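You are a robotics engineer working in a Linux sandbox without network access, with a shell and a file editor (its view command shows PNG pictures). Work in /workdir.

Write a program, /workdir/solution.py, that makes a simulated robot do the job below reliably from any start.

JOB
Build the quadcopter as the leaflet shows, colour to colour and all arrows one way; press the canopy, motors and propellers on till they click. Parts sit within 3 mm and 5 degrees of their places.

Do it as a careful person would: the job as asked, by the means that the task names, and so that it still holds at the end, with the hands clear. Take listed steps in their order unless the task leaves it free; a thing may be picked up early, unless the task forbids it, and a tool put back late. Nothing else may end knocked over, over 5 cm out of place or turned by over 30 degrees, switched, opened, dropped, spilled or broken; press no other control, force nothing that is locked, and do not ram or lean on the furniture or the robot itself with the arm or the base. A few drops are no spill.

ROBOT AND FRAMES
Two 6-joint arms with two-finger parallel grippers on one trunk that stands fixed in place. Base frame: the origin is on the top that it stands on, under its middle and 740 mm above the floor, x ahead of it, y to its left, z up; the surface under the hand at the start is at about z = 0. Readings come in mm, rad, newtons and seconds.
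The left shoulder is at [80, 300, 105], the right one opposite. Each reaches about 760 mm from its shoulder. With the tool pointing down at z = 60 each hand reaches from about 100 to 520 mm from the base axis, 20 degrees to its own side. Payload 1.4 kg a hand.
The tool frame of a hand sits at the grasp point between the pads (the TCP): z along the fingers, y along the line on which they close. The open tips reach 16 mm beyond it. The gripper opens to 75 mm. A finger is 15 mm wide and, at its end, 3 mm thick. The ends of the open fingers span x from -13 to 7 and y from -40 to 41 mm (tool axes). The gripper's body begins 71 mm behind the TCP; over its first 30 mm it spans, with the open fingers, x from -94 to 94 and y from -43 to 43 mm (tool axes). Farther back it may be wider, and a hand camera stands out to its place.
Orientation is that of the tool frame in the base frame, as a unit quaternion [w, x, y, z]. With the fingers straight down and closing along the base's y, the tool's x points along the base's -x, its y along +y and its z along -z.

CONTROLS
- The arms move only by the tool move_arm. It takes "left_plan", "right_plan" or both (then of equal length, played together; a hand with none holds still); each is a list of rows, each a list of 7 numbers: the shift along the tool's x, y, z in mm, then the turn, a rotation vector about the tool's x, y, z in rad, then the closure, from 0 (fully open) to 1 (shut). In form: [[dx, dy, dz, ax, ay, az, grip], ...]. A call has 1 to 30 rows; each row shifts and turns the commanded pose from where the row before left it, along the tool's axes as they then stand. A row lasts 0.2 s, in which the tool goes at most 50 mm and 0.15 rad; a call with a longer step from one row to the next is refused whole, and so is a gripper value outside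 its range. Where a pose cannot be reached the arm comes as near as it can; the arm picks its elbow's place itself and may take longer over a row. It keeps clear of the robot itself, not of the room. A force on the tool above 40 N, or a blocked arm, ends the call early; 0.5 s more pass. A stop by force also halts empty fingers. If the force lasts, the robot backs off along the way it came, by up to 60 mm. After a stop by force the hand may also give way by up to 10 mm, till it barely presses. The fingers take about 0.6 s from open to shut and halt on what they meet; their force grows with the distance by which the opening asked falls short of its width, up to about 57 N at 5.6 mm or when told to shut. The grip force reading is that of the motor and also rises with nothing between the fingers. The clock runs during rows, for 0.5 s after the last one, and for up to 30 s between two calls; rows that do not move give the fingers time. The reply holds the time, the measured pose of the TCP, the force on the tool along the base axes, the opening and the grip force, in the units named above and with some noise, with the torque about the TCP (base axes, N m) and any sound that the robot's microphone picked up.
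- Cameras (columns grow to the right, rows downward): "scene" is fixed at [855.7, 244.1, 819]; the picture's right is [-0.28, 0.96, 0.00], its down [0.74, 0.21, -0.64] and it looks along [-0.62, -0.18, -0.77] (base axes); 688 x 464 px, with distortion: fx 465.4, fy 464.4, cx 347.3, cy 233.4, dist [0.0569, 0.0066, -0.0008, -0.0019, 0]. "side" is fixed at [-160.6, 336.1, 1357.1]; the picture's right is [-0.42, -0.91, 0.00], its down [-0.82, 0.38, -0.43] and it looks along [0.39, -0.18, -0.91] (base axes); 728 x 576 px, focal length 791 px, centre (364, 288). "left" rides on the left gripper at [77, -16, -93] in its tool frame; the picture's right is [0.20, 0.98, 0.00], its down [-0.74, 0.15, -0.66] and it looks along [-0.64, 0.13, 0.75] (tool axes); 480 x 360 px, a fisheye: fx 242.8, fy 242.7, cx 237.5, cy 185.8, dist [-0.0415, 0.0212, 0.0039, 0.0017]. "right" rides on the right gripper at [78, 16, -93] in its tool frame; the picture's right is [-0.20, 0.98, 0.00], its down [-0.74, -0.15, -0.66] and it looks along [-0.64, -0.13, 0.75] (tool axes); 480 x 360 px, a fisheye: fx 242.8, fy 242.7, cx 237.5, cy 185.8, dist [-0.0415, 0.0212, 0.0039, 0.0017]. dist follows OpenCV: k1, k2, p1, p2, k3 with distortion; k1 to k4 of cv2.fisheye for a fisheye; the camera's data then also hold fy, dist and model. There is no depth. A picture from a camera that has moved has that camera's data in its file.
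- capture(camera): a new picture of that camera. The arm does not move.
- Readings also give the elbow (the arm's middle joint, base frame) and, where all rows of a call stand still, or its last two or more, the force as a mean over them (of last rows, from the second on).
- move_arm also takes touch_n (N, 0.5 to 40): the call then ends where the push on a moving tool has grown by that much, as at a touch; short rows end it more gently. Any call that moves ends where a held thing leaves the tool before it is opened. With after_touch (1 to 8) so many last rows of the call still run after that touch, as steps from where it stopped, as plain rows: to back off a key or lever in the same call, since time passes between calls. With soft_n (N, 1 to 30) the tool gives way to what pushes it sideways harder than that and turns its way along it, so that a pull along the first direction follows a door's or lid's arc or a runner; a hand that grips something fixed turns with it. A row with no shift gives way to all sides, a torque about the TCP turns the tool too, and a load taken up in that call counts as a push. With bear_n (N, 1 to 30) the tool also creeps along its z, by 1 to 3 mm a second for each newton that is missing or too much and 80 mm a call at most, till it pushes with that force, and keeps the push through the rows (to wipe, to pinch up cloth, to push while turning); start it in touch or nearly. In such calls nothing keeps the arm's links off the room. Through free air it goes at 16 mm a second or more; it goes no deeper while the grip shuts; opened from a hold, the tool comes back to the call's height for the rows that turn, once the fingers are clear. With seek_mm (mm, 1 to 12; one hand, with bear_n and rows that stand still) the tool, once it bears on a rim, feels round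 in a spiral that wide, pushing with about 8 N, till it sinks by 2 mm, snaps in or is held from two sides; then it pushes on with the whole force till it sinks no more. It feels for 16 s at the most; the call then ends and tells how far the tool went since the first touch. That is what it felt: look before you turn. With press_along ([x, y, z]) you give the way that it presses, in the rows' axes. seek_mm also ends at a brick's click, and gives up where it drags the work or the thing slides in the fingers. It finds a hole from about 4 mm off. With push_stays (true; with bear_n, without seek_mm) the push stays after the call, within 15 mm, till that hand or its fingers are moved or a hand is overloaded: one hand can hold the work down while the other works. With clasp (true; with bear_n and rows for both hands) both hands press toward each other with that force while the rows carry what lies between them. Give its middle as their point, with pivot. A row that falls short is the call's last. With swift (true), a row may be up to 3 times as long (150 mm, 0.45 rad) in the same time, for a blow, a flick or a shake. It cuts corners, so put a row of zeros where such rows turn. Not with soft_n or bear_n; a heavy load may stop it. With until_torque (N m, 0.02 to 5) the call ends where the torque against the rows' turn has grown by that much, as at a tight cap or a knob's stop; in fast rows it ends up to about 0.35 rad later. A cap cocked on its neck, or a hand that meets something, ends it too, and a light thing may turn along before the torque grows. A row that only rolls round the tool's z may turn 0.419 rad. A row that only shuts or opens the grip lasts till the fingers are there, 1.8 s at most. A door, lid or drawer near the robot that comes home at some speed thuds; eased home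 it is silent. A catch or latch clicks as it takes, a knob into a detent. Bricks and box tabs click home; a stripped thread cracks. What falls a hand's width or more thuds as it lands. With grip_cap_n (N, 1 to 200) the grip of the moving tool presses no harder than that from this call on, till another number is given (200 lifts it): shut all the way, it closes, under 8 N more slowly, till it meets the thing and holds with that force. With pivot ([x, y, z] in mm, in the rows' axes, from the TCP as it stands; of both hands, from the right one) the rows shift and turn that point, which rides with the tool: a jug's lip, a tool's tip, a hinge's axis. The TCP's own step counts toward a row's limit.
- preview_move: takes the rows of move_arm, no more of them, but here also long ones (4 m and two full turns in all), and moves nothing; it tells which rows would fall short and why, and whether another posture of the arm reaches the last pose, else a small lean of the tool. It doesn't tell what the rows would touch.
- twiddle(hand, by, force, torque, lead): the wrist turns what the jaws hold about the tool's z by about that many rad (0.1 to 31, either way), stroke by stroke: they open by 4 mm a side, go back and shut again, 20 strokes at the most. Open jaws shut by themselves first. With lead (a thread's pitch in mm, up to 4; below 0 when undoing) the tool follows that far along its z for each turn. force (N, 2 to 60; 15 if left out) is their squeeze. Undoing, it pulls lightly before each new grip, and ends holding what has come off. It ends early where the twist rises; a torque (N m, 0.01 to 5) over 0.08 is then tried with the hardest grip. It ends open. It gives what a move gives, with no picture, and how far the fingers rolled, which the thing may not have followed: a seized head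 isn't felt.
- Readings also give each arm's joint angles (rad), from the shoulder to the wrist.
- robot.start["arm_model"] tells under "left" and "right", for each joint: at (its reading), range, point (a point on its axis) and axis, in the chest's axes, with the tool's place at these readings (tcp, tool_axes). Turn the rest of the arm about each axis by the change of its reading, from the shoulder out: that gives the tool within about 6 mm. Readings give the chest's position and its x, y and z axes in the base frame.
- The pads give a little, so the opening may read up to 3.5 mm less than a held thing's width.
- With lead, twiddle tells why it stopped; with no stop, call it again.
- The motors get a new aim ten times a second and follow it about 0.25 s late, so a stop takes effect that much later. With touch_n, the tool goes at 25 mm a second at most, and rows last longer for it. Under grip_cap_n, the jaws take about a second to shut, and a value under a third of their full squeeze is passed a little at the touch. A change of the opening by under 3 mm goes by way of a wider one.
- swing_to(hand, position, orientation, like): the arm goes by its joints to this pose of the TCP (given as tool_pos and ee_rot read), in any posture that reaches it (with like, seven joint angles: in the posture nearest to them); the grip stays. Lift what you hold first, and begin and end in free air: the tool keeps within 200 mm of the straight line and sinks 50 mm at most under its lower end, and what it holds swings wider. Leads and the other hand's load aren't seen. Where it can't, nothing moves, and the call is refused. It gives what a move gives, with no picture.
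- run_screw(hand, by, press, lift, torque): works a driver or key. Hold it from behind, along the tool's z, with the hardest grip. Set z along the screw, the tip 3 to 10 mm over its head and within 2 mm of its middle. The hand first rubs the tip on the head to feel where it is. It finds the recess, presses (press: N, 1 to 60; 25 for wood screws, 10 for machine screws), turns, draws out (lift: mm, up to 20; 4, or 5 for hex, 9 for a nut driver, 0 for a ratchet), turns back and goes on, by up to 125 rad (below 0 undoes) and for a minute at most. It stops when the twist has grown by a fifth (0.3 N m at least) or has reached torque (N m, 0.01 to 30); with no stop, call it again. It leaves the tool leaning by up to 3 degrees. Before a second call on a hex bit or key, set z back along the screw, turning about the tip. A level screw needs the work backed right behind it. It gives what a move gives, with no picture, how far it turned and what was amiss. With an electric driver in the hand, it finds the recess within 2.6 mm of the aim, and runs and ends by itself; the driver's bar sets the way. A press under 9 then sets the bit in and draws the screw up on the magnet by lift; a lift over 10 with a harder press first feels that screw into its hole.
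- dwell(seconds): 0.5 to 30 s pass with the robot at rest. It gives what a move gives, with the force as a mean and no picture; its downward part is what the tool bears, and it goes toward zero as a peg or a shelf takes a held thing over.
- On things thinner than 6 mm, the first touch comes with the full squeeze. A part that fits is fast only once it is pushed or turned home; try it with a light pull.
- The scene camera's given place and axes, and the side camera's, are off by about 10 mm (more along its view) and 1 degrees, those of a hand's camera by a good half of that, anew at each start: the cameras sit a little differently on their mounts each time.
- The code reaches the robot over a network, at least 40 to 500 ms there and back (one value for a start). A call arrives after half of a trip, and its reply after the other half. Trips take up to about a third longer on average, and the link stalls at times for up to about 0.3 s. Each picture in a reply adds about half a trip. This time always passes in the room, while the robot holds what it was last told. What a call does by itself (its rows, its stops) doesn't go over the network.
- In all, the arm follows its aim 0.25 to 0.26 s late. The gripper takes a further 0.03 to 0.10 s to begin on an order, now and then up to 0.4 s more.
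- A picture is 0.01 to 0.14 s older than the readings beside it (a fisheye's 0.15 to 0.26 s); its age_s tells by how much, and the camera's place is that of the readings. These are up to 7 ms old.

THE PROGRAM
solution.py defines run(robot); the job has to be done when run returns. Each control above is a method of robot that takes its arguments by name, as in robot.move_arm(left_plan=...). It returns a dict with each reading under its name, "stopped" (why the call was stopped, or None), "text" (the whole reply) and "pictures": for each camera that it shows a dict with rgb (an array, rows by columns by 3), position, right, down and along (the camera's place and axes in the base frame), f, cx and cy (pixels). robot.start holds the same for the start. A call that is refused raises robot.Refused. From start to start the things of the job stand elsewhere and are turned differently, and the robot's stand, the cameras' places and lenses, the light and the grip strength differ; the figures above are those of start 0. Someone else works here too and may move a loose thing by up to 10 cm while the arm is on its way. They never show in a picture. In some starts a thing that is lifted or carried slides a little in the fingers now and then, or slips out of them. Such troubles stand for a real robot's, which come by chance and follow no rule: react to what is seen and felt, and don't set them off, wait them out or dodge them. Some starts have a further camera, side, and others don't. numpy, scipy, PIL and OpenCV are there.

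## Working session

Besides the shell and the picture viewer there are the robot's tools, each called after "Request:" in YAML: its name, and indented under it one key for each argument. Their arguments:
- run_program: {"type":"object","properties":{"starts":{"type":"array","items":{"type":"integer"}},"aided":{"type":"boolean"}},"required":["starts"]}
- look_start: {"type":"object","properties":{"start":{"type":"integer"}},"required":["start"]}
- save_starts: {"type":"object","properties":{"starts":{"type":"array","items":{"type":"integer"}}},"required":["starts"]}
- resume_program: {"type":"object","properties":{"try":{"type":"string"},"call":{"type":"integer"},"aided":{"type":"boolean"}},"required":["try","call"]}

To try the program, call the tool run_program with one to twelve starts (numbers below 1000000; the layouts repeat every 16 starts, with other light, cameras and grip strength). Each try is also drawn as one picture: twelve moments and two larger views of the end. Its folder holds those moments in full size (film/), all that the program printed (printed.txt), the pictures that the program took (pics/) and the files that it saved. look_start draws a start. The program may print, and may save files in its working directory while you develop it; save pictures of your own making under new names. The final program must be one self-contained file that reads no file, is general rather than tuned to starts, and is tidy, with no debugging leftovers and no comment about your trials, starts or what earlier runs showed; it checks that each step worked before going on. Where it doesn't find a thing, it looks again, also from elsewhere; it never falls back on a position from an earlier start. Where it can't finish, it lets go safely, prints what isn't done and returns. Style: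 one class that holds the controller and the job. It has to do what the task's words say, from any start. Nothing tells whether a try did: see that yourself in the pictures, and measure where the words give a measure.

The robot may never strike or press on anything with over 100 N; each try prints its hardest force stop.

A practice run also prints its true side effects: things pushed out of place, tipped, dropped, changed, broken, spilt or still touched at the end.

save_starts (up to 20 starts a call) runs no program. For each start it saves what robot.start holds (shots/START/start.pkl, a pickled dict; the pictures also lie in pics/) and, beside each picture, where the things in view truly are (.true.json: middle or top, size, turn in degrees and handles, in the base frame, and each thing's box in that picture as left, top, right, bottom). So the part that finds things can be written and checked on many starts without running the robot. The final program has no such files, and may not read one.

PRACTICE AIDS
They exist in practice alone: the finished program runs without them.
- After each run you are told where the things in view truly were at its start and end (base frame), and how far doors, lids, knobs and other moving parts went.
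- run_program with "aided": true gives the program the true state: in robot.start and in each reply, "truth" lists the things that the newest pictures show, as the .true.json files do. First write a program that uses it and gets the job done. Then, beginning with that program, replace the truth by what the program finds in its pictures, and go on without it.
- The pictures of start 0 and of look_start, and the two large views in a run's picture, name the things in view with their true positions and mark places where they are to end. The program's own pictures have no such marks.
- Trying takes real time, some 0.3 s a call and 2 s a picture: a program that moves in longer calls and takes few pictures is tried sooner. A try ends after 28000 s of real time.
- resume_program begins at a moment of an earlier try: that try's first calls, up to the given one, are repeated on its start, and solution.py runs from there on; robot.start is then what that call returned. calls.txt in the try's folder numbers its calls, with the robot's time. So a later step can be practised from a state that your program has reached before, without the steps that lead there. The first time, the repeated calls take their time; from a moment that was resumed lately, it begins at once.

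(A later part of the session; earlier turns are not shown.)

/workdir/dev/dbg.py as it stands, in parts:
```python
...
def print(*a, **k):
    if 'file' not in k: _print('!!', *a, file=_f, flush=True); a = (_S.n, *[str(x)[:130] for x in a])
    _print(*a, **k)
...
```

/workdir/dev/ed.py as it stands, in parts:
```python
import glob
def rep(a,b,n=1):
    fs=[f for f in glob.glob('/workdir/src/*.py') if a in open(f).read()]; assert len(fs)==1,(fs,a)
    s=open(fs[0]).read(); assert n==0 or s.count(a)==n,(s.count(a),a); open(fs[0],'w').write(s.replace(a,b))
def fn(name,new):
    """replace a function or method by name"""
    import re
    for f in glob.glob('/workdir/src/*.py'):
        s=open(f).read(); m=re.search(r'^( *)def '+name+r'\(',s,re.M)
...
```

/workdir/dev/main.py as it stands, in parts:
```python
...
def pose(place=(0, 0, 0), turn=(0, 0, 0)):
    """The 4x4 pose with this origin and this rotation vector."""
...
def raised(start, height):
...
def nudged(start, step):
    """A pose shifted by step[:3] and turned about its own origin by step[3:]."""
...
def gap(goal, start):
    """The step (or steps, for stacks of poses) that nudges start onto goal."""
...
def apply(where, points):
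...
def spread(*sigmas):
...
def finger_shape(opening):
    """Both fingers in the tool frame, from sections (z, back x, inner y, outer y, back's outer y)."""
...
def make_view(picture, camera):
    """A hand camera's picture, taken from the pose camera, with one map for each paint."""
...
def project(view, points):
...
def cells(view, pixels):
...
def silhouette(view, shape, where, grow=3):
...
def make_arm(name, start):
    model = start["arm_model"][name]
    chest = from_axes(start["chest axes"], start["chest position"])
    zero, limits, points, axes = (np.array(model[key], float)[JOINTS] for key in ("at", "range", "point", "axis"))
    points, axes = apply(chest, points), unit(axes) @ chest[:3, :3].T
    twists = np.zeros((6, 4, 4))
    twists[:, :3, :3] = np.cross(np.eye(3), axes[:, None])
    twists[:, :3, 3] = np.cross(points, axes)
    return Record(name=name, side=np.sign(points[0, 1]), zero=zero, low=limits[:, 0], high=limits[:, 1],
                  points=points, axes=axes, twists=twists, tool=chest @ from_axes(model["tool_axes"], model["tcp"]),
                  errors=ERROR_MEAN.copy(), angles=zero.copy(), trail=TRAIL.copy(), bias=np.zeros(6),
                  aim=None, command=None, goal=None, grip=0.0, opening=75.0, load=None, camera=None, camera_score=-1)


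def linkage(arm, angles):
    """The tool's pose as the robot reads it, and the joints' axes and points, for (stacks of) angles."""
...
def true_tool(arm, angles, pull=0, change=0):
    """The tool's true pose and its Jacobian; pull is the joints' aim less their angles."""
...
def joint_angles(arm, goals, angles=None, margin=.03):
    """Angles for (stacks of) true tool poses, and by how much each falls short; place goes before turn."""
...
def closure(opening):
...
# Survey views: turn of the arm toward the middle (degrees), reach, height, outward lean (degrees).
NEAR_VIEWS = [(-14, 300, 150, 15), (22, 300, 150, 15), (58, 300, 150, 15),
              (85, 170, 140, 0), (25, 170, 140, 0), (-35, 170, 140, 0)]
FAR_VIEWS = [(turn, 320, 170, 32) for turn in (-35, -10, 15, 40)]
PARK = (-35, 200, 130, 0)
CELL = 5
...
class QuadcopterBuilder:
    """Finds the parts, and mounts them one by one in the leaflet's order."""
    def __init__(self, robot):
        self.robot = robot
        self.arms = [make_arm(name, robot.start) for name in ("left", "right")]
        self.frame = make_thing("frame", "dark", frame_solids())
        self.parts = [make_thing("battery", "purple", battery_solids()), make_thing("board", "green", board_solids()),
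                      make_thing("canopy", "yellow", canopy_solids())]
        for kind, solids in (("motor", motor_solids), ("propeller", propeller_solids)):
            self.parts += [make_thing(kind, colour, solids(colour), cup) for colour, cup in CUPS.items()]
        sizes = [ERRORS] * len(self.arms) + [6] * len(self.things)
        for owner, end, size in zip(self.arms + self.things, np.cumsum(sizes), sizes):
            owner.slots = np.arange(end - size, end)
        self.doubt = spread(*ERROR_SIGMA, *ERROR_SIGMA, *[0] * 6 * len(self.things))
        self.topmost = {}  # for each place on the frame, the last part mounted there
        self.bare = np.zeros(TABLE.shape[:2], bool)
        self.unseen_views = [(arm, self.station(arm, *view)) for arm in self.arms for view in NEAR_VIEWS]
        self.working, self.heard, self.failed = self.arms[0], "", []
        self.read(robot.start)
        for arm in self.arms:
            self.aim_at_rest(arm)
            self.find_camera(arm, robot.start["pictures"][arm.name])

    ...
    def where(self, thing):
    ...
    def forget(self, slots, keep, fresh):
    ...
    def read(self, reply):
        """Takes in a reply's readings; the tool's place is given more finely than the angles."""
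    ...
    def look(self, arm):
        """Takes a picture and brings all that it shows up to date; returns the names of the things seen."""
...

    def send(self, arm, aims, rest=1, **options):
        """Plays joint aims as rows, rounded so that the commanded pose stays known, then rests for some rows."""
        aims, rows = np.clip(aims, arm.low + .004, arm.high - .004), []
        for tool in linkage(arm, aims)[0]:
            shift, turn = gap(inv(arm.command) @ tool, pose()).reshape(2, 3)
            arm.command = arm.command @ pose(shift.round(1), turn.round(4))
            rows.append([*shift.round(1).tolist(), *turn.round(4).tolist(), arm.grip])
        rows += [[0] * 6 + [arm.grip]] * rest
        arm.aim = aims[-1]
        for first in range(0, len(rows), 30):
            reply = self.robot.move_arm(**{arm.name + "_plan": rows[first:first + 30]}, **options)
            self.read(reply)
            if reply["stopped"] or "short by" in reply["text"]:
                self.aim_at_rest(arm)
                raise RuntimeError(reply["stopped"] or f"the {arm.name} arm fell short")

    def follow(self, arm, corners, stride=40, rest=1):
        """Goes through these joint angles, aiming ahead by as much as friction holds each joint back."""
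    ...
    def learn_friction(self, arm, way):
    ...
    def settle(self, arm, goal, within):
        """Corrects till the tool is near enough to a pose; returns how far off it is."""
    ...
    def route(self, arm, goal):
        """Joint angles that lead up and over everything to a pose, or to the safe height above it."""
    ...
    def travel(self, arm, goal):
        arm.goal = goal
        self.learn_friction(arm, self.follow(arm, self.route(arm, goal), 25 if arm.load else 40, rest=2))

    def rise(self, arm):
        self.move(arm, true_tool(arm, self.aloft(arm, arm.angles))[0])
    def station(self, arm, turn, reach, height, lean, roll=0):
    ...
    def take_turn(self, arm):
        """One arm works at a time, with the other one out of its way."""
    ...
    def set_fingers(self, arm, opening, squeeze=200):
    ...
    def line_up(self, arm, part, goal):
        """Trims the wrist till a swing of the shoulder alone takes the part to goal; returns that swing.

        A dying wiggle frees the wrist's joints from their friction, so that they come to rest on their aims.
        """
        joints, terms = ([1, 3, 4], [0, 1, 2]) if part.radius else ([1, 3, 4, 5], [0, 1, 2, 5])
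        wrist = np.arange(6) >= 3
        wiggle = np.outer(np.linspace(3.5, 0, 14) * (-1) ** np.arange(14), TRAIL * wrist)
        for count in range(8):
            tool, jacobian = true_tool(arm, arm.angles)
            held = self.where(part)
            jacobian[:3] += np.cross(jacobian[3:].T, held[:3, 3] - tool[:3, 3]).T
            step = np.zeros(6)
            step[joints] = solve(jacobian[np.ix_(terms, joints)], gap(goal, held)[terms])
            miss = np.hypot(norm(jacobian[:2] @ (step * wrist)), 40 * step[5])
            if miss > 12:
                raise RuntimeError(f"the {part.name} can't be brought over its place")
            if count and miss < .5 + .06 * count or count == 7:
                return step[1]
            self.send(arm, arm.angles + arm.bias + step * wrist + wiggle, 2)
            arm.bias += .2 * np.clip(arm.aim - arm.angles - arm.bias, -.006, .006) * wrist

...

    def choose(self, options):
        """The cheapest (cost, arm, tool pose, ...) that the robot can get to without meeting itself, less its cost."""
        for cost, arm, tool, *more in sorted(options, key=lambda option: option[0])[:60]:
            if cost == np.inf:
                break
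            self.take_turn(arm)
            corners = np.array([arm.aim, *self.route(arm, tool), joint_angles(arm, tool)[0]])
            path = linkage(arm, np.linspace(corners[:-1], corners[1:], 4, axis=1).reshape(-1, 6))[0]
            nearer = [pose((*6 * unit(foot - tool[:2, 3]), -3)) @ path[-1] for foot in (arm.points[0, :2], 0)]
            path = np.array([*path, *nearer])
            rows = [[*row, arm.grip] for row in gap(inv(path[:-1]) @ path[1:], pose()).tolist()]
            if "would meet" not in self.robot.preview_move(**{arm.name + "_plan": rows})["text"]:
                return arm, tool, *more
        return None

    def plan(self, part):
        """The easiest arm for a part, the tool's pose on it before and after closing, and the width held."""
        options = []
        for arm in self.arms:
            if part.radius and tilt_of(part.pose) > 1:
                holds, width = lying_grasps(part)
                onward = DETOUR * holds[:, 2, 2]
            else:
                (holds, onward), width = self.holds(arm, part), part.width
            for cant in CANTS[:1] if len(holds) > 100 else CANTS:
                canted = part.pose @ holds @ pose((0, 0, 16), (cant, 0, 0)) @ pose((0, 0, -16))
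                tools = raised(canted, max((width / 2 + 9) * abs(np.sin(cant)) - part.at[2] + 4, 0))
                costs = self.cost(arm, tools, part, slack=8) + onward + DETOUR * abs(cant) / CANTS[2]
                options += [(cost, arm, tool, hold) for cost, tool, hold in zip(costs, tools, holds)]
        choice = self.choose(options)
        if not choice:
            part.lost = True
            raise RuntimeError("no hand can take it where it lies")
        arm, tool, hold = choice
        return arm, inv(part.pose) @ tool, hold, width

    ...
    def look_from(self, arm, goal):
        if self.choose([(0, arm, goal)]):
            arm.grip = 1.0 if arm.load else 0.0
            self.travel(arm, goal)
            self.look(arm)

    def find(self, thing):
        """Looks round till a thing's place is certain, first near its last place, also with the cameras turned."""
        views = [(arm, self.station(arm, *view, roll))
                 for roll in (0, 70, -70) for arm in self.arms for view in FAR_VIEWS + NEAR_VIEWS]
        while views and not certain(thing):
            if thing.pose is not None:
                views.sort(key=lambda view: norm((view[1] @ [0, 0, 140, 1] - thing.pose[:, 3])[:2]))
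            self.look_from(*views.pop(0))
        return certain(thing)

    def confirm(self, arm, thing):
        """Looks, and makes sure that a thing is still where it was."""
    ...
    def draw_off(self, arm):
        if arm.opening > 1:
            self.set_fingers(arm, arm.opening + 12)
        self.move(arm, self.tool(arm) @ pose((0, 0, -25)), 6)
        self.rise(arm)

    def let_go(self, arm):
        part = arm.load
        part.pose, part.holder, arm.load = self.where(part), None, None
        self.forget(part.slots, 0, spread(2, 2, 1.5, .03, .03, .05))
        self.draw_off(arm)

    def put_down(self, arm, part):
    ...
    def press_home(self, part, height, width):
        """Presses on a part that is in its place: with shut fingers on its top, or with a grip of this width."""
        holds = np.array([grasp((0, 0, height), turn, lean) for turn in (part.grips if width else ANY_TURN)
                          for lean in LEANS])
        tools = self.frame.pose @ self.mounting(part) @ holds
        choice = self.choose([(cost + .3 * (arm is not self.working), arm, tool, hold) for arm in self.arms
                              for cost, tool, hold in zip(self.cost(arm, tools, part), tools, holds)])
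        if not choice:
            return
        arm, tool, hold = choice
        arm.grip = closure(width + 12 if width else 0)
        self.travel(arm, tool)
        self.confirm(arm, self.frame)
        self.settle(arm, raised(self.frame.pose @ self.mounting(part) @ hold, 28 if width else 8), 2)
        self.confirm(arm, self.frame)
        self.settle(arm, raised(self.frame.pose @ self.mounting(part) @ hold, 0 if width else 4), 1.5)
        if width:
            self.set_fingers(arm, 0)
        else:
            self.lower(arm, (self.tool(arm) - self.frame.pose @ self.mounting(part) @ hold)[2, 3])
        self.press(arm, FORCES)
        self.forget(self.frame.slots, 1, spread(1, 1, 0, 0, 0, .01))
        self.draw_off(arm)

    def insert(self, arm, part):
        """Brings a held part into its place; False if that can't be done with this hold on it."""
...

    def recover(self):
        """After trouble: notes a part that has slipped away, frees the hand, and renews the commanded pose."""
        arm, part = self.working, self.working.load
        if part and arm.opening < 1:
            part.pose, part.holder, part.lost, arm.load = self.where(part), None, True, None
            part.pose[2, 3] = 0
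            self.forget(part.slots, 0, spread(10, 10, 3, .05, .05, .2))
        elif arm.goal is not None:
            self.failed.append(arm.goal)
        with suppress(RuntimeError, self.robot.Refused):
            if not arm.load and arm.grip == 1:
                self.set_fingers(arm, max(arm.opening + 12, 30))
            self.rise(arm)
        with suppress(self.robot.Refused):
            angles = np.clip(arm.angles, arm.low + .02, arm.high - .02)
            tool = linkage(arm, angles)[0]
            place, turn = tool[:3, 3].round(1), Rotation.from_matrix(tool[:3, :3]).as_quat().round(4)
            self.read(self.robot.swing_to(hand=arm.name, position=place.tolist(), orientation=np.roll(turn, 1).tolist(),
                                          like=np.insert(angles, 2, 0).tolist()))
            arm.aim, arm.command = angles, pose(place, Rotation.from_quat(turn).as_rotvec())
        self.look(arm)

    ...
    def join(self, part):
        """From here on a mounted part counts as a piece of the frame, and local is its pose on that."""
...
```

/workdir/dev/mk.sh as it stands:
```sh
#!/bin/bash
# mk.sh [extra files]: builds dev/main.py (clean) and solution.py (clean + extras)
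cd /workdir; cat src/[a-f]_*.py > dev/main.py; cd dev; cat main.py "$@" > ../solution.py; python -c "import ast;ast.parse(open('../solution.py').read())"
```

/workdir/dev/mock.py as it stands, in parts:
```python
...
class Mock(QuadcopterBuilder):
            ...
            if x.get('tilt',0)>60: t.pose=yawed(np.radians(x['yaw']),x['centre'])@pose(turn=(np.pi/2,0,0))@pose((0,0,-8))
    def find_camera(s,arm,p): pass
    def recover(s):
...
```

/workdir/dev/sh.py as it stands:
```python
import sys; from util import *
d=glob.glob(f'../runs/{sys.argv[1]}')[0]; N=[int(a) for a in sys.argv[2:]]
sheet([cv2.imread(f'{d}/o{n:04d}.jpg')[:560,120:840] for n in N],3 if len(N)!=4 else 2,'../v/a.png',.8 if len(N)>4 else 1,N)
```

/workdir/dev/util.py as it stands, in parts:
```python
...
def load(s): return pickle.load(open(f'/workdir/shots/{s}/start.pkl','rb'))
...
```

View /workdir/v/a.png

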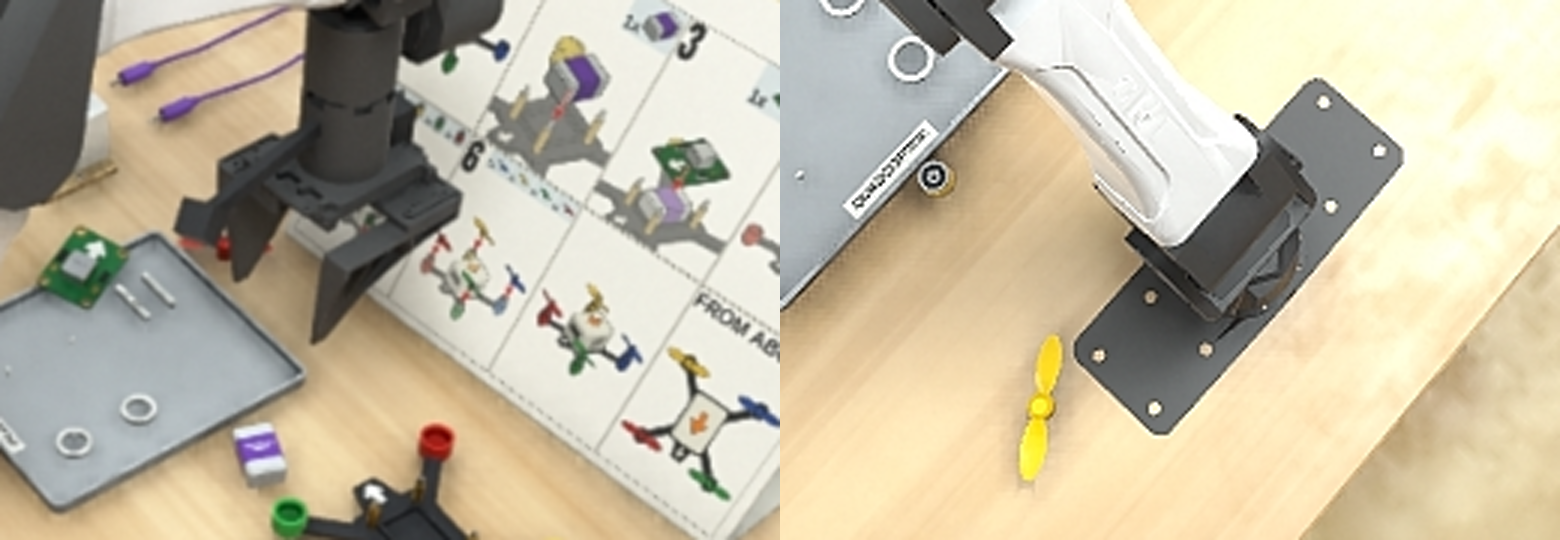

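```bash
cd /workdir/dev; grep -n "LOOK\|preview" ../runs/021_start19/dbg.txt | head -16 | cut -c1-150; grep -h "bmo" ../runs/021_start19/dbg.txt | tail -5 | cut -c1-150; tail -5 ../runs/021_start19/printed.txt; echo; cat > q2.py <<'E'
import pickle,glob,collections
c=collections.Counter()
for f in sorted(glob.glob('/workdir/runs/02[01]*/log.pkl')):
    st,log=pickle.load(open(f,'rb'))
    for n,(k,kw,r) in enumerate(log):
        if r.get('stopped'): print(f[14:25],n+1,r['stopped'][:200])
        if k=='swing_to' and c['s']<2: c['s']+=1; print(kw, r['text'][:400], log[n-1][2]['time_s'])
E
python q2.py; ./lg 021_start27 283 345
```

```text
5:4 l look_from LOOK fr?11L ba?51L bo70 ca?32L rmo?41L gmo?34L ymo?49L bmo?40L ypr?59L bpr?53L (1.2s)
7:7 l look_from LOOK fr78 bo74 ca65 rmo78 gmo?44L ymo?39L bmo?27L rpr?50L gpr?54L ypr?36L (2.6s)
9:10 l look_from LOOK fr85 ca66 rmo95 gmo?47L ymo82 bmo?36L bpr58 (0.3s)
11:13 l look_from LOOK fr85 ba94 rmo78 gmo84 ymo?69 rpr93 bpr91 (0.3s)
13:16 l look_from LOOK fr86 ba91 bo80 rmo94 gmo83 ymo68 rpr80 ypr66 (0.3s)
15:19 l look_from LOOK bo74 rmo75 ypr74 (0.1s)
17:22 r look_from LOOK ca?20 ypr?36 (1.2s)
19:25 r look_from LOOK fr77 ca70 (0.2s)
21:28 r look_from LOOK fr80 ba66 ca74 rmo70 gmo74 ymo85 rpr95 bpr78 (0.2s)
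23:31 r look_from LOOK ca62 ymo55 rpr96 gpr86 bpr89 (0.2s)
25:34 r look_from LOOK ca60 ymo61 rpr90 gpr95 ypr?39 bpr86 (0.2s)
27:37 r look_from LOOK ca?30 gpr87 ypr?29 (0.8s)
30:40 l pick>confirm LOOK fr86 ba92 ca?22 rmo96 gmo78 ymo84 rpr75 ypr72 bpr90 (0.6s)
32:42 l pick>confirm LOOK fr77 ba94 bo63 rmo84 gmo85 ymo83 rpr83 ypr60 bpr58 (0.2s)
37:47 l pick LOOK fr82 ba100 bo55 ca?28 rmo91 gmo80 ymo81 rpr72 ypr71 bpr86 (1.4s)
40:50 l insert>confirm LOOK fr93 ba100 bo54 ca68 rmo89 gmo87 bmo?31L ypr?35 (0.3s)
311 l find>look_from LOOK fr72 bmo?43L rpr?78 (0.3s)
324 r find>look_from LOOK bmo?41L gpr88 bpr94 (0.2s)
328 l find>look_from LOOK bmo?44L (0.2s)
334 l find>look_from LOOK bmo?48L ypr75 (0.2s)
354 l find>look_from LOOK bmo?41L rpr95 bpr86 (0.2s)
403 Not mounted: blue motor, red propeller, green propeller, yellow propeller, blue propeller

{'hand': 'left', 'position': [158.1, -64.2, 92.8], 'orientation': [0.0004, 0.609, 0.793, -0.0166], 'like': [1.2977497566174494, 0.5779758817317554, 0.0, 1.2020560449484288, 1.3410062331164085, 1.5446631295945632, -0.011913113595568745]} time_s: 401.2
left_tool_pos: [158.0, -64.6, 92.6]
left_ee_rot: [0.001, 0.609, 0.793, -0.018]
left_force: [-0.5, -0.7, -0.1]
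left_wrist_torque: [0.01, 0.01, -0.04]
left_gripper_width: 30.4
left_grip_force: 0.1
left_joint angles: [1.297, 0.578, 0.0, 1.203, 1.339, 1.543, -0.012]
left_elbow: [104.0, 142.0, 326.0]
right_tool_pos: [201.9, -398.3, 137.9]
right_ee_rot: [0.003, 0.311, 0.951, 0.007]
right_f 400.2
{'hand': 'left', 'position': [174.8, 278.3, 108.1], 'orientation': [-0.003, -0.0363, 0.9762, 0.2136], 'like': [0.49649952011888443, -0.26340783206319435, 0.0, 2.187234984528148, 1.45272336635417, 1.9352311117394994, 0.6143021884769493]} time_s: 158.7
left_tool_pos: [174.7, 278.1, 107.9]
left_ee_rot: [-0.003, -0.036, 0.976, 0.214]
left_force: [0.7, -0.2, 0.0]
left_wrist_torque: [-0.01, 0.0, -0.01]
left_gripper_width: 30.0
left_grip_force: 0.0
left_joint angles: [0.497, -0.264, 0.0, 2.189, 1.452, 1.936, 0.614]
left_elbow: [17.0, 323.1, 360.0]
right_tool_pos: [231.9, -423.8, 129.8]
right_ee_rot: [0.014, 0.331, 0.943, -0.02]
right_fo 157.9
021_start27 267 stopped in row 10 (left hand): the arm was blocked (arm near the robot's body); the commanded pose is now the measured one
283 l pick>set_fingers [137.3 402.1 20.2] w 0.4 F [0 2 2] stops so far: 1
284 l pick>rise [137.5 403.4 108. ] w 0.0 F [0 -1 -3] stops so far: 1
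285 l pick LOOK rpr79
 local [18.4 -10.2 16.9] [-0.8 -2.2 -0.7]
!! put down red propeller
288 l put_down>travel [382.5 -9.2 117.7] w 0.0 F [-6 7 -3] stops so far: 1
289 l put_down>settle [382.6 -9.6 43.3] w 0.0 F [1 -3 2] stops so far: 1
290 l put_down>lower [382. -10.3 36.4] w 0.0 F [2 -2 2] stops so far: 1
291 l put_down>press [382. -10.4 36.4] w 0.0 F [-3 4 -1] stops so far: 1
292 l put_down>let_go>draw_off [376.7 -12.3 61.3] w 0.0 F [0 2 -2] stops so far: 1
293 l put_down>let_go>draw_off>rise [376.5 -13.1 106.6] w 0.0 F [1 0 0] stops so far: 1
294 l put_down LOOK rpr?32L bpr94
296 l find>look_from>travel [304. 92.5 170.1] w 74.9 F [2 -3 2] stops so far: 1
297 l find>look_from LOOK fr74 rpr90 gpr83 bpr86
299 l find>look_from>travel [306.6 94.1 171.8] w 74.9 F [1 -2 2] stops so far: 1
300 l find>look_from LOOK fr73 rpr84
301 l pick>plan>choose>take_turn>park>travel [223.8 414.5 132.1] w 74.9 F [-2 -3 -2] stops so far: 1
== PICK red propeller right [334.3 35.9 6.9] tilt 89.3 lean 73 73 q [0.7 0.7 1.4 0.9 1.3 0.2]
303 r pick>travel [359. 32.8 112.2] w 74.9 F [-4 -4 -2] stops so far: 1
304 r pick>confirm LOOK fr78 rpr80
305 r pick>settle [358.8 33.5 43.5] w 10.6 F [4 3 2] stops so far: 1
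306 r pick>settle [359.7 32.6 41.8] w 10.6 F [4 4 0] stops so far: 1
307 r pick>settle [358.8 33.3 41.1] w 10.6 F [3 2 0] stops so far: 1
308 r pick>confirm LOOK fr72 rpr64 ypr82
309 r pick>settle [361.4 33.3 29.6] w 10.6 F [3 1 5] stops so far: 1
310 r pick>settle [361.1 32.4 22.8] w 10.6 F [3 1 3] stops so far: 1
311 r pick>settle [361.2 32.4 22.8] w 10.6 F [8 4 2] stops so far: 1
312 r pick>settle [361.1 32.4 22.4] w 10.6 F [6 2 3] stops so far: 1
!! red propeller: the fingers did not get down to the red propeller
313 r recover>rise [364.1 34.3 108.9] w 10.6 F [-4 -2 -1] stops so far: 1
315 r recover LOOK fr75 rpr85
316 r find>look_from>choose>take_turn>park>travel [223. -414.3 127. ] w 10.6 F [3 -1 1] stops so far: 1
318 l find>look_from>travel [304.3 92.3 174.6] w 74.9 F [0 2 -3] stops so far: 1
319 l find>look_from LOOK fr68 rpr65 gpr79 bpr88
320 l pick>plan>choose>take_turn>park>travel [222.9 414.6 130.6] w 74.9 F [0 0 0] stops so far: 1
== PICK red propeller right [343.6 22.5 -3.2] tilt 1.6 lean 10 10 q [0.8 0.7 1.3 1. 1.6 0. ]
322 r pick>travel [342.9 21.3 96.6] w 74.5 F [-4 -5 -2] stops so far: 1
323 r pick>confirm LOOK fr79 rpr86 bpr87
324 r pick>settle [340.7 18.7 31. ] w 21.7 F [-1 -1 0] stops so far: 1
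325 r pick>settle [341.6 19.4 35. ] w 21.7 F [0 -1 -2] stops so far: 1
326 r pick>confirm LOOK fr69 rpr78
327 r pick>settle [341.6 19.9 18.5] w 21.7 F [1 3 4] stops so far: 1
328 r pick>settle [342.2 19.5 18.4] w 21.7 F [-4 -3 0] stops so far: 1
329 r pick>set_fingers [343.3 20.5 19. ] w 11.8 F [-3 -4 0] stops so far: 1
330 r pick>rise [343.9 20.8 100.3] w 11.8 F [-3 -2 -2] stops so far: 1
331 r pick LOOK fr80 rpr90 bpr84
 local [1.8 0. 23. ] [0.1 -0.3 -0.1]
333 r travel [283. 30.3 98.6] w 11.8 F [4 4 1] rel [-1.1 -1.3 37.6] tilt 0.2 yaw -44.9 stops so far: 1
334 r confirm LOOK fr75 rpr81 bpr90
 local [1.9 0.1 23. ] [0.2 -0.2 -0.2]
 TRUE [-0.8 -1.2] [79.0, 96.0] tilt 180 yaw -226.0
335 r enter>settle [282.4 29.9 72. ] w 11.8 F [2 2 1] rel [-1.6 -0.7 11. ] tilt 0.2 yaw -45.1 stops so far: 1
336 r enter>settle [281.8 30.5 74.2] w 11.8 F [0 -1 -1] rel [-0.9 -0.1 13.2] tilt 0.2 yaw -45.1 stops so far: 1
337 r enter>set_fingers [281.8 30.5 74.2] w 12.5 F [0 0 -1] rel [-0.9 -0.1 13.2] tilt 0.2 yaw -45.1 stops so far: 1
338 r enter>confirm LOOK fr67 rpr64 bpr86
 local [1.9 0.1 23. ] [0.2 -0.2 -0.2]
 TRUE [-1.9 -0.3] [55.0, 72.0] tilt 180 yaw -226.0
339 r enter>line_up [283.9 31.8 73.6] w 12.5 F [0 0 -2] rel [0.7 -2.2 12.6] tilt 0.5 yaw -45.3 stops so far: 1
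340 r enter>line_up [281.4 31.5 73.3] w 12.5 F [-1 -2 0] rel [0.3 0.5 12.3] tilt 0.8 yaw -45.1 stops so far: 1
341 r enter>line_up [282.5 32. 73.3] w 12.5 F [0 1 0] rel [0.8 -0.7 12.3] tilt 0.5 yaw -45.1 stops so far: 1
342 r enter [282.2 31.7 67.7] w 12.5 F [-1 -1 2] rel [0.2 -0.2 6.6] tilt 0.7 yaw -45.2 stops so far: 1
343 r enter>lower [282.4 31.5 64.5] w 12.5 F [0 1 3] rel [0. -0.4 3.4] tilt 0.7 yaw -45.2 stops so far: 1
344 r fasten>press [282.2 31.7 64.6] w 12.5 F [1 1 0] rel [0.2 -0.2 3.5] tilt 0.7 yaw -45.2 stops so far: 1
345 r let_go>draw_off>set_fingers [282.2 31.5 64.5] w 24.7 F [0 1 1] stops so far: 1
```

```bash
cd /workdir/dev; ./lg 021_start27 252 283 220; python sh.py 021_start19 31 34
```

```text
252 l pick>travel [139.5 404.3 104.9] w 74.9 F [3 2 0] 
253 l pick>confirm LOOK rpr55
254 l pick>settle [137.3 403. 54.1] w 11.0 F [0 1 2] left hand out of reach, approached as far as the arm can: row 9 (row 9: the arm would meet the robot's body; short by 6.0 mm and 0.017 rad)
!! red propeller: the left arm fell short
255 l recover>rise [137.8 404.3 103.3] w 11.0 F [-1 -1 -3] 
257 l recover LOOK rpr59
== PICK red propeller left [148.2 380.5 7. ] tilt 87.6 lean 108 108 q [-0.4 -0.2 2.5 1.2 1.7 -1.7]
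260 l pick>travel [139.6 400.7 103.2] w 74.9 F [0 2 2] 
261 l pick>confirm LOOK rpr69 ypr71
262 l pick>settle [140.5 400.1 97.2] w 11.0 F [2 1 4] left hand out of reach, approached as far as the arm can: row 3 (row 3: the arm would meet the robot's body; short by 7.0 mm and 0.017 rad)
!! red propeller: the left arm fell short
263 l recover>rise [140.1 399.9 100. ] w 11.0 F [0 0 -4] 
265 l recover LOOK rpr72 ypr72
== PICK red propeller left [147.9 380.4 6.7] tilt 87.7 lean 107 107 q [0. -0.2 2.6 1.1 1.9 -1.3]
267 l pick>travel [169.1 421.7 103.9] w 74.9 F [-1 -2 -1] stops so far: 1 stopped in row 10 (left hand): the arm was blocked (arm near the robot's body); the commanded pose is now the measured one
!! red propeller: stopped in row 10 (left hand): the arm was blocked (arm near the robot's body); the commanded pose is now the measured one
268 l recover>rise [169.6 421.6 104. ] w 74.9 F [-2 -1 -2] stops so far: 1
270 l recover LOOK rpr62
271 preview left hand would fall short: row 20, 21 (row 20: the arm would meet the robot's body; short by 5.0 mm and 0.0 rad; no clear posture reaches the last pose from here; it does with the tool turned by [-0.
272 preview left hand would fall short: row 19, 20, 21 (row 19: the arm would meet the robot's body; short by 14.0 mm and 0.0 rad; no clear posture reaches the last pose from here; it does with the tool turned by
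273 preview left hand would fall short: row 20 (row 20: the arm would meet the robot's body; short by 3.0 mm and 0.0 rad; another posture of the arm reaches the last pose)
274 preview left hand would fall short: row 5, 6, 7, 8 (row 5: the arm would meet the robot's body; short by 22.0 mm and 0.035 rad; no clear posture reaches the last pose from here)
== PICK red propeller left [147.9 380.4 6.7] tilt 87.7 lean 107 107 q [-1.1 0.2 2.3 1.2 1.6 0.8]
276 l pick>travel [138.5 402.6 106. ] w 74.9 F [2 -2 -1] stops so far: 1
277 l pick>confirm LOOK rpr66
278 l pick>settle [138.6 402.7 40.6] w 10.6 F [0 0 1] stops so far: 1
279 l pick>confirm LOOK rpr74
280 l pick>settle [137.3 403.1 21.4] w 10.6 F [1 -1 2] stops so far: 1
281 l pick>settle [137.7 402.6 20.9] w 10.6 F [-1 0 2] stops so far: 1
282 l pick>settle [137.3 402.2 20.3] w 10.6 F [1 2 2] stops so far: 1
283 l pick>set_fingers [137.3 402.1 20.2] w 0.4 F [0 2 2] stops so far: 1
```

View /workdir/v/a.png

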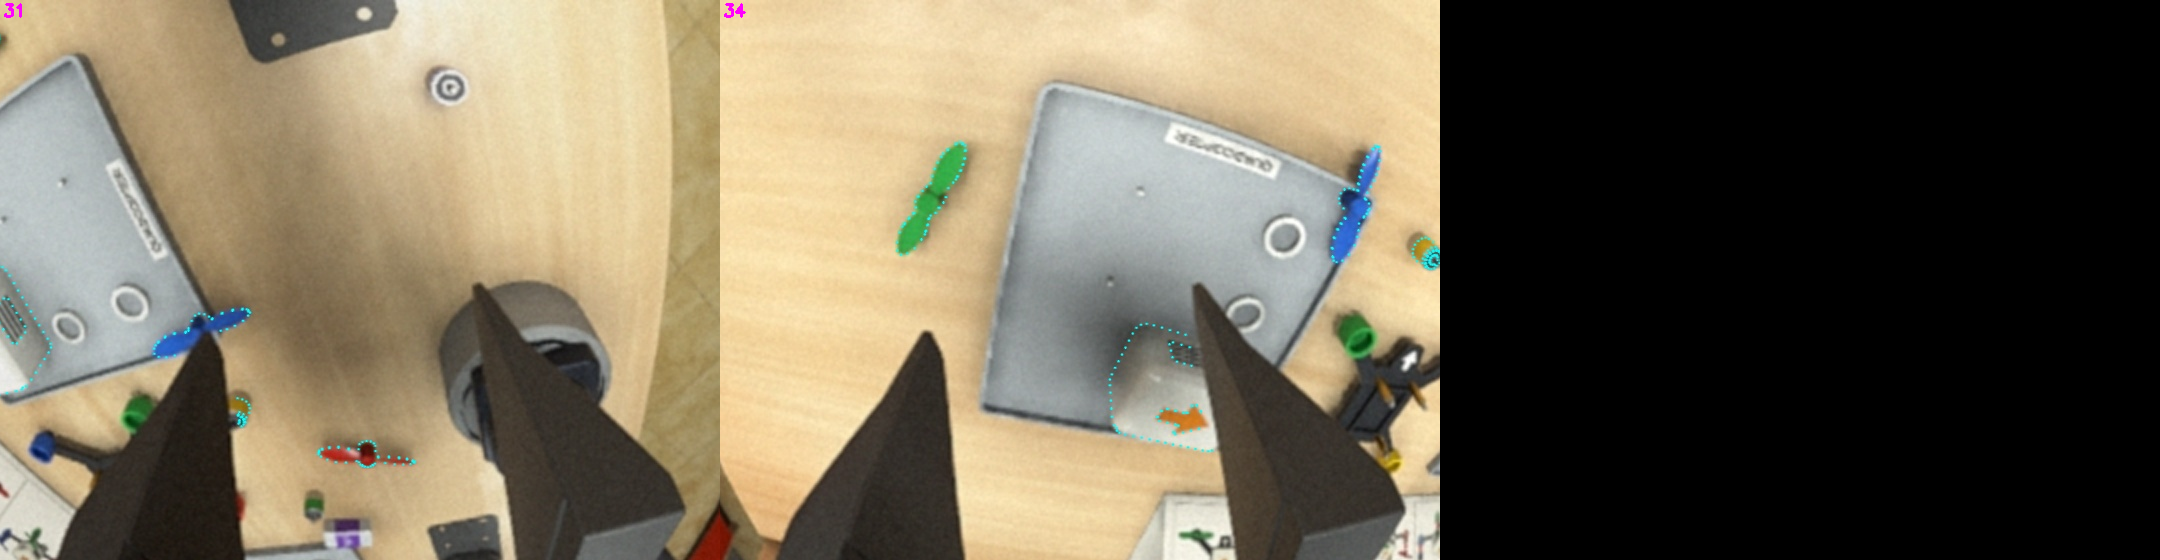

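```bash
cd /workdir/dev; cat > p1.py <<'E'
from ed import *
# 1 drift
rep('''        self.learn_friction(arm, self.follow(arm, self.route(arm, goal), 25 if arm.load else 40, rest=2))
''','''        self.learn_friction(arm, self.follow(arm, self.route(arm, goal), 25 if arm.load else 40, rest=2))
        self.renew_command(arm)
''')
rep('''    def send(self, arm, aims''','''    def renew_command(self, arm):
        """Rows give only steps, so the commanded pose drifts; a swing on the spot sets it anew."""
        angles = np.clip(arm.aim, arm.low + .02, arm.high - .02)
        tool = linkage(arm, angles)[0]
        place, turn = tool[:3, 3].round(1), Rotation.from_matrix(tool[:3, :3]).as_quat().round(4)
        with suppress(self.robot.Refused):
            self.read(self.robot.swing_to(hand=arm.name, position=place.tolist(), orientation=np.roll(turn, 1).tolist(),
                                          like=np.insert(angles, 2, 0).tolist()))
            arm.aim, arm.command = angles, pose(place, Rotation.from_quat(turn).as_rotvec())

    def send(self, arm, aims''')
fn('recover','''
    def recover(self):
        """After trouble: notes a part that has slipped away, frees the hand, and looks."""
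        arm, part = self.working, self.working.load
        if part and arm.opening < arm.held_width - 3:
            part.pose, part.holder, part.lost, arm.load = self.where(part), None, True, None
            part.pose[2, 3] = 0
            self.forget(part.slots, 0, spread(10, 10, 3, .05, .05, .2))
        elif arm.goal is not None:
            self.failed.append(arm.goal)
        with suppress(RuntimeError, self.robot.Refused):
            if not arm.load and arm.grip == 1:
                self.set_fingers(arm, arm.opening + 12)
            self.rise(arm)
        self.renew_command(arm)
        self.look(arm)
''')
rep("-.006, .006) * wrist","-.006, .006)")
rep('''aim=None, command=None, goal=None, grip=0.0, opening=75.0, load=None, camera=None, camera_score=-1)''',
'''aim=None, command=None, goal=None, grip=0.0, opening=75.0, load=None, held_width=0,
                  camera=None, camera_score=-1)''')
# 5 fingers first
rep('''    def choose(self, options):
        """The cheapest (cost, arm, tool pose, ...) that the robot can get to without meeting itself, less its cost."""
''','''    def choose(self, options, opening=75):
        """The cheapest (cost, arm, tool pose, ...) that the robot can get to without meeting itself, less its cost.

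        The robot judges that by its fingers as they stand, so empty ones take the given opening first.
        """
''')
rep('''            self.take_turn(arm)
            corners''','''            self.take_turn(arm)
            if not arm.load and arm.grip != closure(opening):
                self.set_fingers(arm, opening)
            corners''')
rep('''            arm.grip = 1.0 if arm.load else 0.0
''','')
rep('''        choice = self.choose(options)
        if not choice:
            part.lost''','''        choice = self.choose(options, width + (9 if self.failed else 14))
        if not choice:
            part.lost''')
fn('pick','''
    def close_on(self, arm, part, approach, width):
        """Shuts the fingers on a part; where they take a tray's rim along with it, they try higher up."""
        for height in (0, 5.5, 8):
            if self.settle(arm, raised(part.pose @ approach, height), 1.4) > 5:
                raise RuntimeError(f"the fingers did not get down to the {part.name}")
            part.handled = True
            self.forget(part.slots, 1, spread(2, 2, .5, .02, .02, .05))
            self.set_fingers(arm, 0)
            if arm.opening < width + .7:
                break
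            self.set_fingers(arm, arm.opening + 6)
        if not width - 4.5 < arm.opening < width + .7:
            raise RuntimeError(f"the fingers missed the {part.name}")

    def pick(self, part):
        arm, approach, hold, width = self.plan(part)
        self.travel(arm, part.pose @ approach)
        self.confirm(arm, part)
        above = apply(part.pose, part.shape.corners)[:, 2].max() - (part.pose @ approach @ [0, 0, 16, 1])[2] + 10
        self.settle(arm, raised(part.pose @ approach, above), 3)
        self.confirm(arm, part)
        self.close_on(arm, part, approach, width)
        tips = hold @ pose((0, 0, 16))
        slip = gap(inv(self.tool(arm)) @ part.pose @ tips, pose((0, 0, 16))) * [1, 0, 1, 0, 1, 0]
        part.local, part.doubt = nudged(pose((0, 0, 16)), slip) @ inv(tips), spread(1.5, .4, .7, .03, .03, .1)
        part.holder, arm.load, arm.held_width = arm, part, arm.opening
        self.rise(arm)
        if part.name not in self.look(arm) and width < 6:
            self.let_go(arm)
            raise RuntimeError(f"the {part.name} is not in the hand")
''')
rep('''        if arm.opening > 1:
            self.set_fingers(arm, arm.opening + 12)
''','')
rep('''.03, .03, .05))
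        self.draw_off(arm)''','''.03, .03, .05))
        self.set_fingers(arm, arm.opening + 12)
        self.draw_off(arm)''')
rep('''        choice = self.choose([(cost + .3 * (arm is not self.working), arm, tool, hold) for arm in self.arms
                              for cost, tool, hold in zip(self.cost(arm, tools, part), tools, holds)])
''','''        opening = width + 12 if width else 0
        choice = self.choose([(cost + .3 * (arm is not self.working), arm, tool, hold) for arm in self.arms
                              for cost, tool, hold in zip(self.cost(arm, tools, part), tools, holds)], opening)
''')
rep('''        arm.grip = closure(width + 12 if width else 0)
''','')
rep('''spread(1, 1, 0, 0, 0, .01))
''','''spread(1, 1, 0, 0, 0, .01))
        if width:
            self.set_fingers(arm, opening)
''')
# 4 views
rep('''NEAR_VIEWS = [(-14, 300, 150, 15), (22, 300, 150, 15), (58, 300, 150, 15),
              (85, 170, 140, 0), (25, 170, 140, 0), (-35, 170, 140, 0)]
FAR_VIEWS = [(turn, 320, 170, 32) for turn in (-35, -10, 15, 40)]
''','''FIRST_VIEWS = [(turn, 300, 150, 15) for turn in (-14, 22, 58)] + [(turn, 170, 140, 0) for turn in (85, 25, -35)]
FURTHER_VIEWS = ([(turn, 320, 170, 32) for turn in (-35, -10, 15, 40)] + [(turn, 270, 150, 8) for turn in (66, 40, 4, -50)]
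                 + [(turn, 160, 140, 0) for turn in (-100, -65, -5, 45, 70)])
''')
rep("for view in NEAR_VIEWS]","for view in FIRST_VIEWS]")
rep("FAR_VIEWS + NEAR_VIEWS","FURTHER_VIEWS")
E
python p1.py; sed -i 's/    def find_camera(s,arm,p): pass/    def find_camera(s,arm,p): pass\n    def renew_command(s,arm): s.calls+=1/' mock.py; ./mk.sh dbg.py
cat > cov.py <<'E'
from main import *
from util import load
st=load(3); B=QuadcopterBuilder(Record(start=st))
P=np.moveaxis(np.mgrid[-40:640:20,-620:621:20,16:17][...,0],0,-1).astype(float)
def cnt(views,rolls):
    c=0
    for arm in B.arms:
        for v in views:
            for r in rolls:
                g=B.station(arm,*v,r); a,sh=joint_angles(arm,g); t=true_tool(arm,a)[0]
                if sh>3: print('short',arm.name,v,r,int(sh))
                view=make_view(st['pictures'][arm.name],t@arm.camera); view.clear&=~silhouette(view,finger_shape(75),t,8)
                d=P-view.camera[:3,3]; c=c+(view.clear[cells(view,project(view,P))]&(norm(d,axis=2)<350)&(norm(d[...,:2],axis=2)>.2*-d[...,2]))
    return c
a,b,c=cnt(FIRST_VIEWS,[0]),cnt(FURTHER_VIEWS,[0]),cnt(FURTHER_VIEWS,[70,-70])
for i in range(len(P)): print(f'{P[i,0,0]:4.0f}',*[''.join('.123456789'[min(k,9)] for k in m[i,:36]) for m in (a,b,c)])
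E
export OMP_NUM_THREADS=1; python cov.py
```

```text
 -40 .....1111............111111111222111 1122222222222111.......1111333555433 222212332113356677654433221222....22
 -20 ....111111...........111112221111122 113322222222211.......11113334565533 3223323321134677888754432212221..222
   0 ...11111111..........1111122221..222 133333222222211.......11123334566543 334433333212687788997654222222111222
  20 ...11111111............11222111.1112 23333332222221.......111223335666543 344444333434778888999875342333221222
  40 ..1111111111...........1122233333333 2223333332211.........12233345666543 233345554455899999999986644555344554
  60 ..1111111111...........1222334465443 1111344333111.........12233355656654 222445554555889999999997655677445686
  80 ..11111111111.........11233334466443 111123443322..........12233344566545 233345546457889999999998676888754887
 100 .1111111111111.....11112333334666533 22234444333111........22233544666655 343334555567899999999999799999868988
 120 .111111111111......11122333335666533 233344443332111..1111122233556777765 555344555458999999999999999998789899
 140 .1111111222221111.111122333334666543 333344443333111112211222234566888867 454555554557899999999999999999999999
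 160 .11111122222211111111222333344666434 444344444333333122233333455766888667 446655555676899999999999999999999999
 180 .11111222222211122222222333333455334 444454443343333322333334465788888777 445665557687688999999999999999999999
 200 ...111332222222233322222334433455334 344454334543334333333344476777765777 444556777788789999989999999999999999
 220 .11111233222222233332222444444565564 244454445554344433333544557877666778 444444677999998999999999999999999999
 240 .11112233322222233333323333465555665 234335456664455434445555556787667788 343445778799998999999999999999999999
 260 .11222233332222233333443235565545565 222335555664456654456666666889767898 233445697778898999999989999999999999
 280 .11222223332233343334555344555544555 222345766455466666465566676698777889 443446877677689999999989999999999999
 300 .11122222333344344455555533344444443 233336765535556666565556677787648787 444457677646678999999988999999999999
 320 .11122222233444432344444422334444443 223335565444665566556667777757647866 445566566545799989999877999999999999
 340 ..1112222223444433455444332234444433 223223555446667654555555667667746766 555565556645889967999998999999999999
 360 ..1111222222444333455554432223444432 222223445566676666565666655666666766 545455544656788868999988799999999999
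 380 ..1111111222234333355544432222324222 111233344556667744444466555555565455 333455444677777887888987797789999988
 400 ...111111122233333354433333222223222 111233345555555675555444344444445444 333444555777777786788998774668999966
 420 ....11111112222222222233333121111122 111133335555555465554554454433343234 333332334467777777678998654556999766
 440 ....1.111111222222222222221..11..1.. .11123333554455544454454445222222222 233332335344556567666797455545778545
 460 ......111111122222222222211......... ..1112223344444445443334443222...222 133322254433335667555665355544232334
 480 .......11111111222222222111........1 ....1122222334444433333433221.....12 .122234544333345776445444443211.1123
 500 ........11111..12211221111.......... .....11222222334443322221111........ ..1122233333344466543444453211...122
 520 ..........111..11111................ ........12222222222222211........... ....1221233333445643344442221.....12
 540 .................................... ............11111111................ .....11111223333332233322221.......1
 560 .................................... .................................... ............1112222221111...........
 580 .................................... .................................... ..............1111..................
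 600 .................................... .................................... ....................................
 620 .................................... .................................... ....................................
```

```bash
cd /workdir/dev; export OMP_NUM_THREADS=1; python mock.py 0 11 6
```

```text
0 6s 370 bbo:l10 rmo:l10 gmo:r30 ymo:l10 rpr:l10 gpr:l10 ypr:l10 bpr:r20 [The quadcopter is built.] {'mast': (26, 't')}
11 7s 391 bbo:l10 cca:l10 gmo:r10 rpr:l72 DOWN[345   0]t20 ypr:l10 bpr:r10 [The quadcopter is built.] {'mast': (19, 'gmom')}
6 6s 360 bbo:l10 cca:l10 ymo:l10 rpr:l20 ypr:l10 bpr:l10 [The quadcopter is built.] {'mast': (26, 't'), 'leaf': (12, 'rprm')}
```

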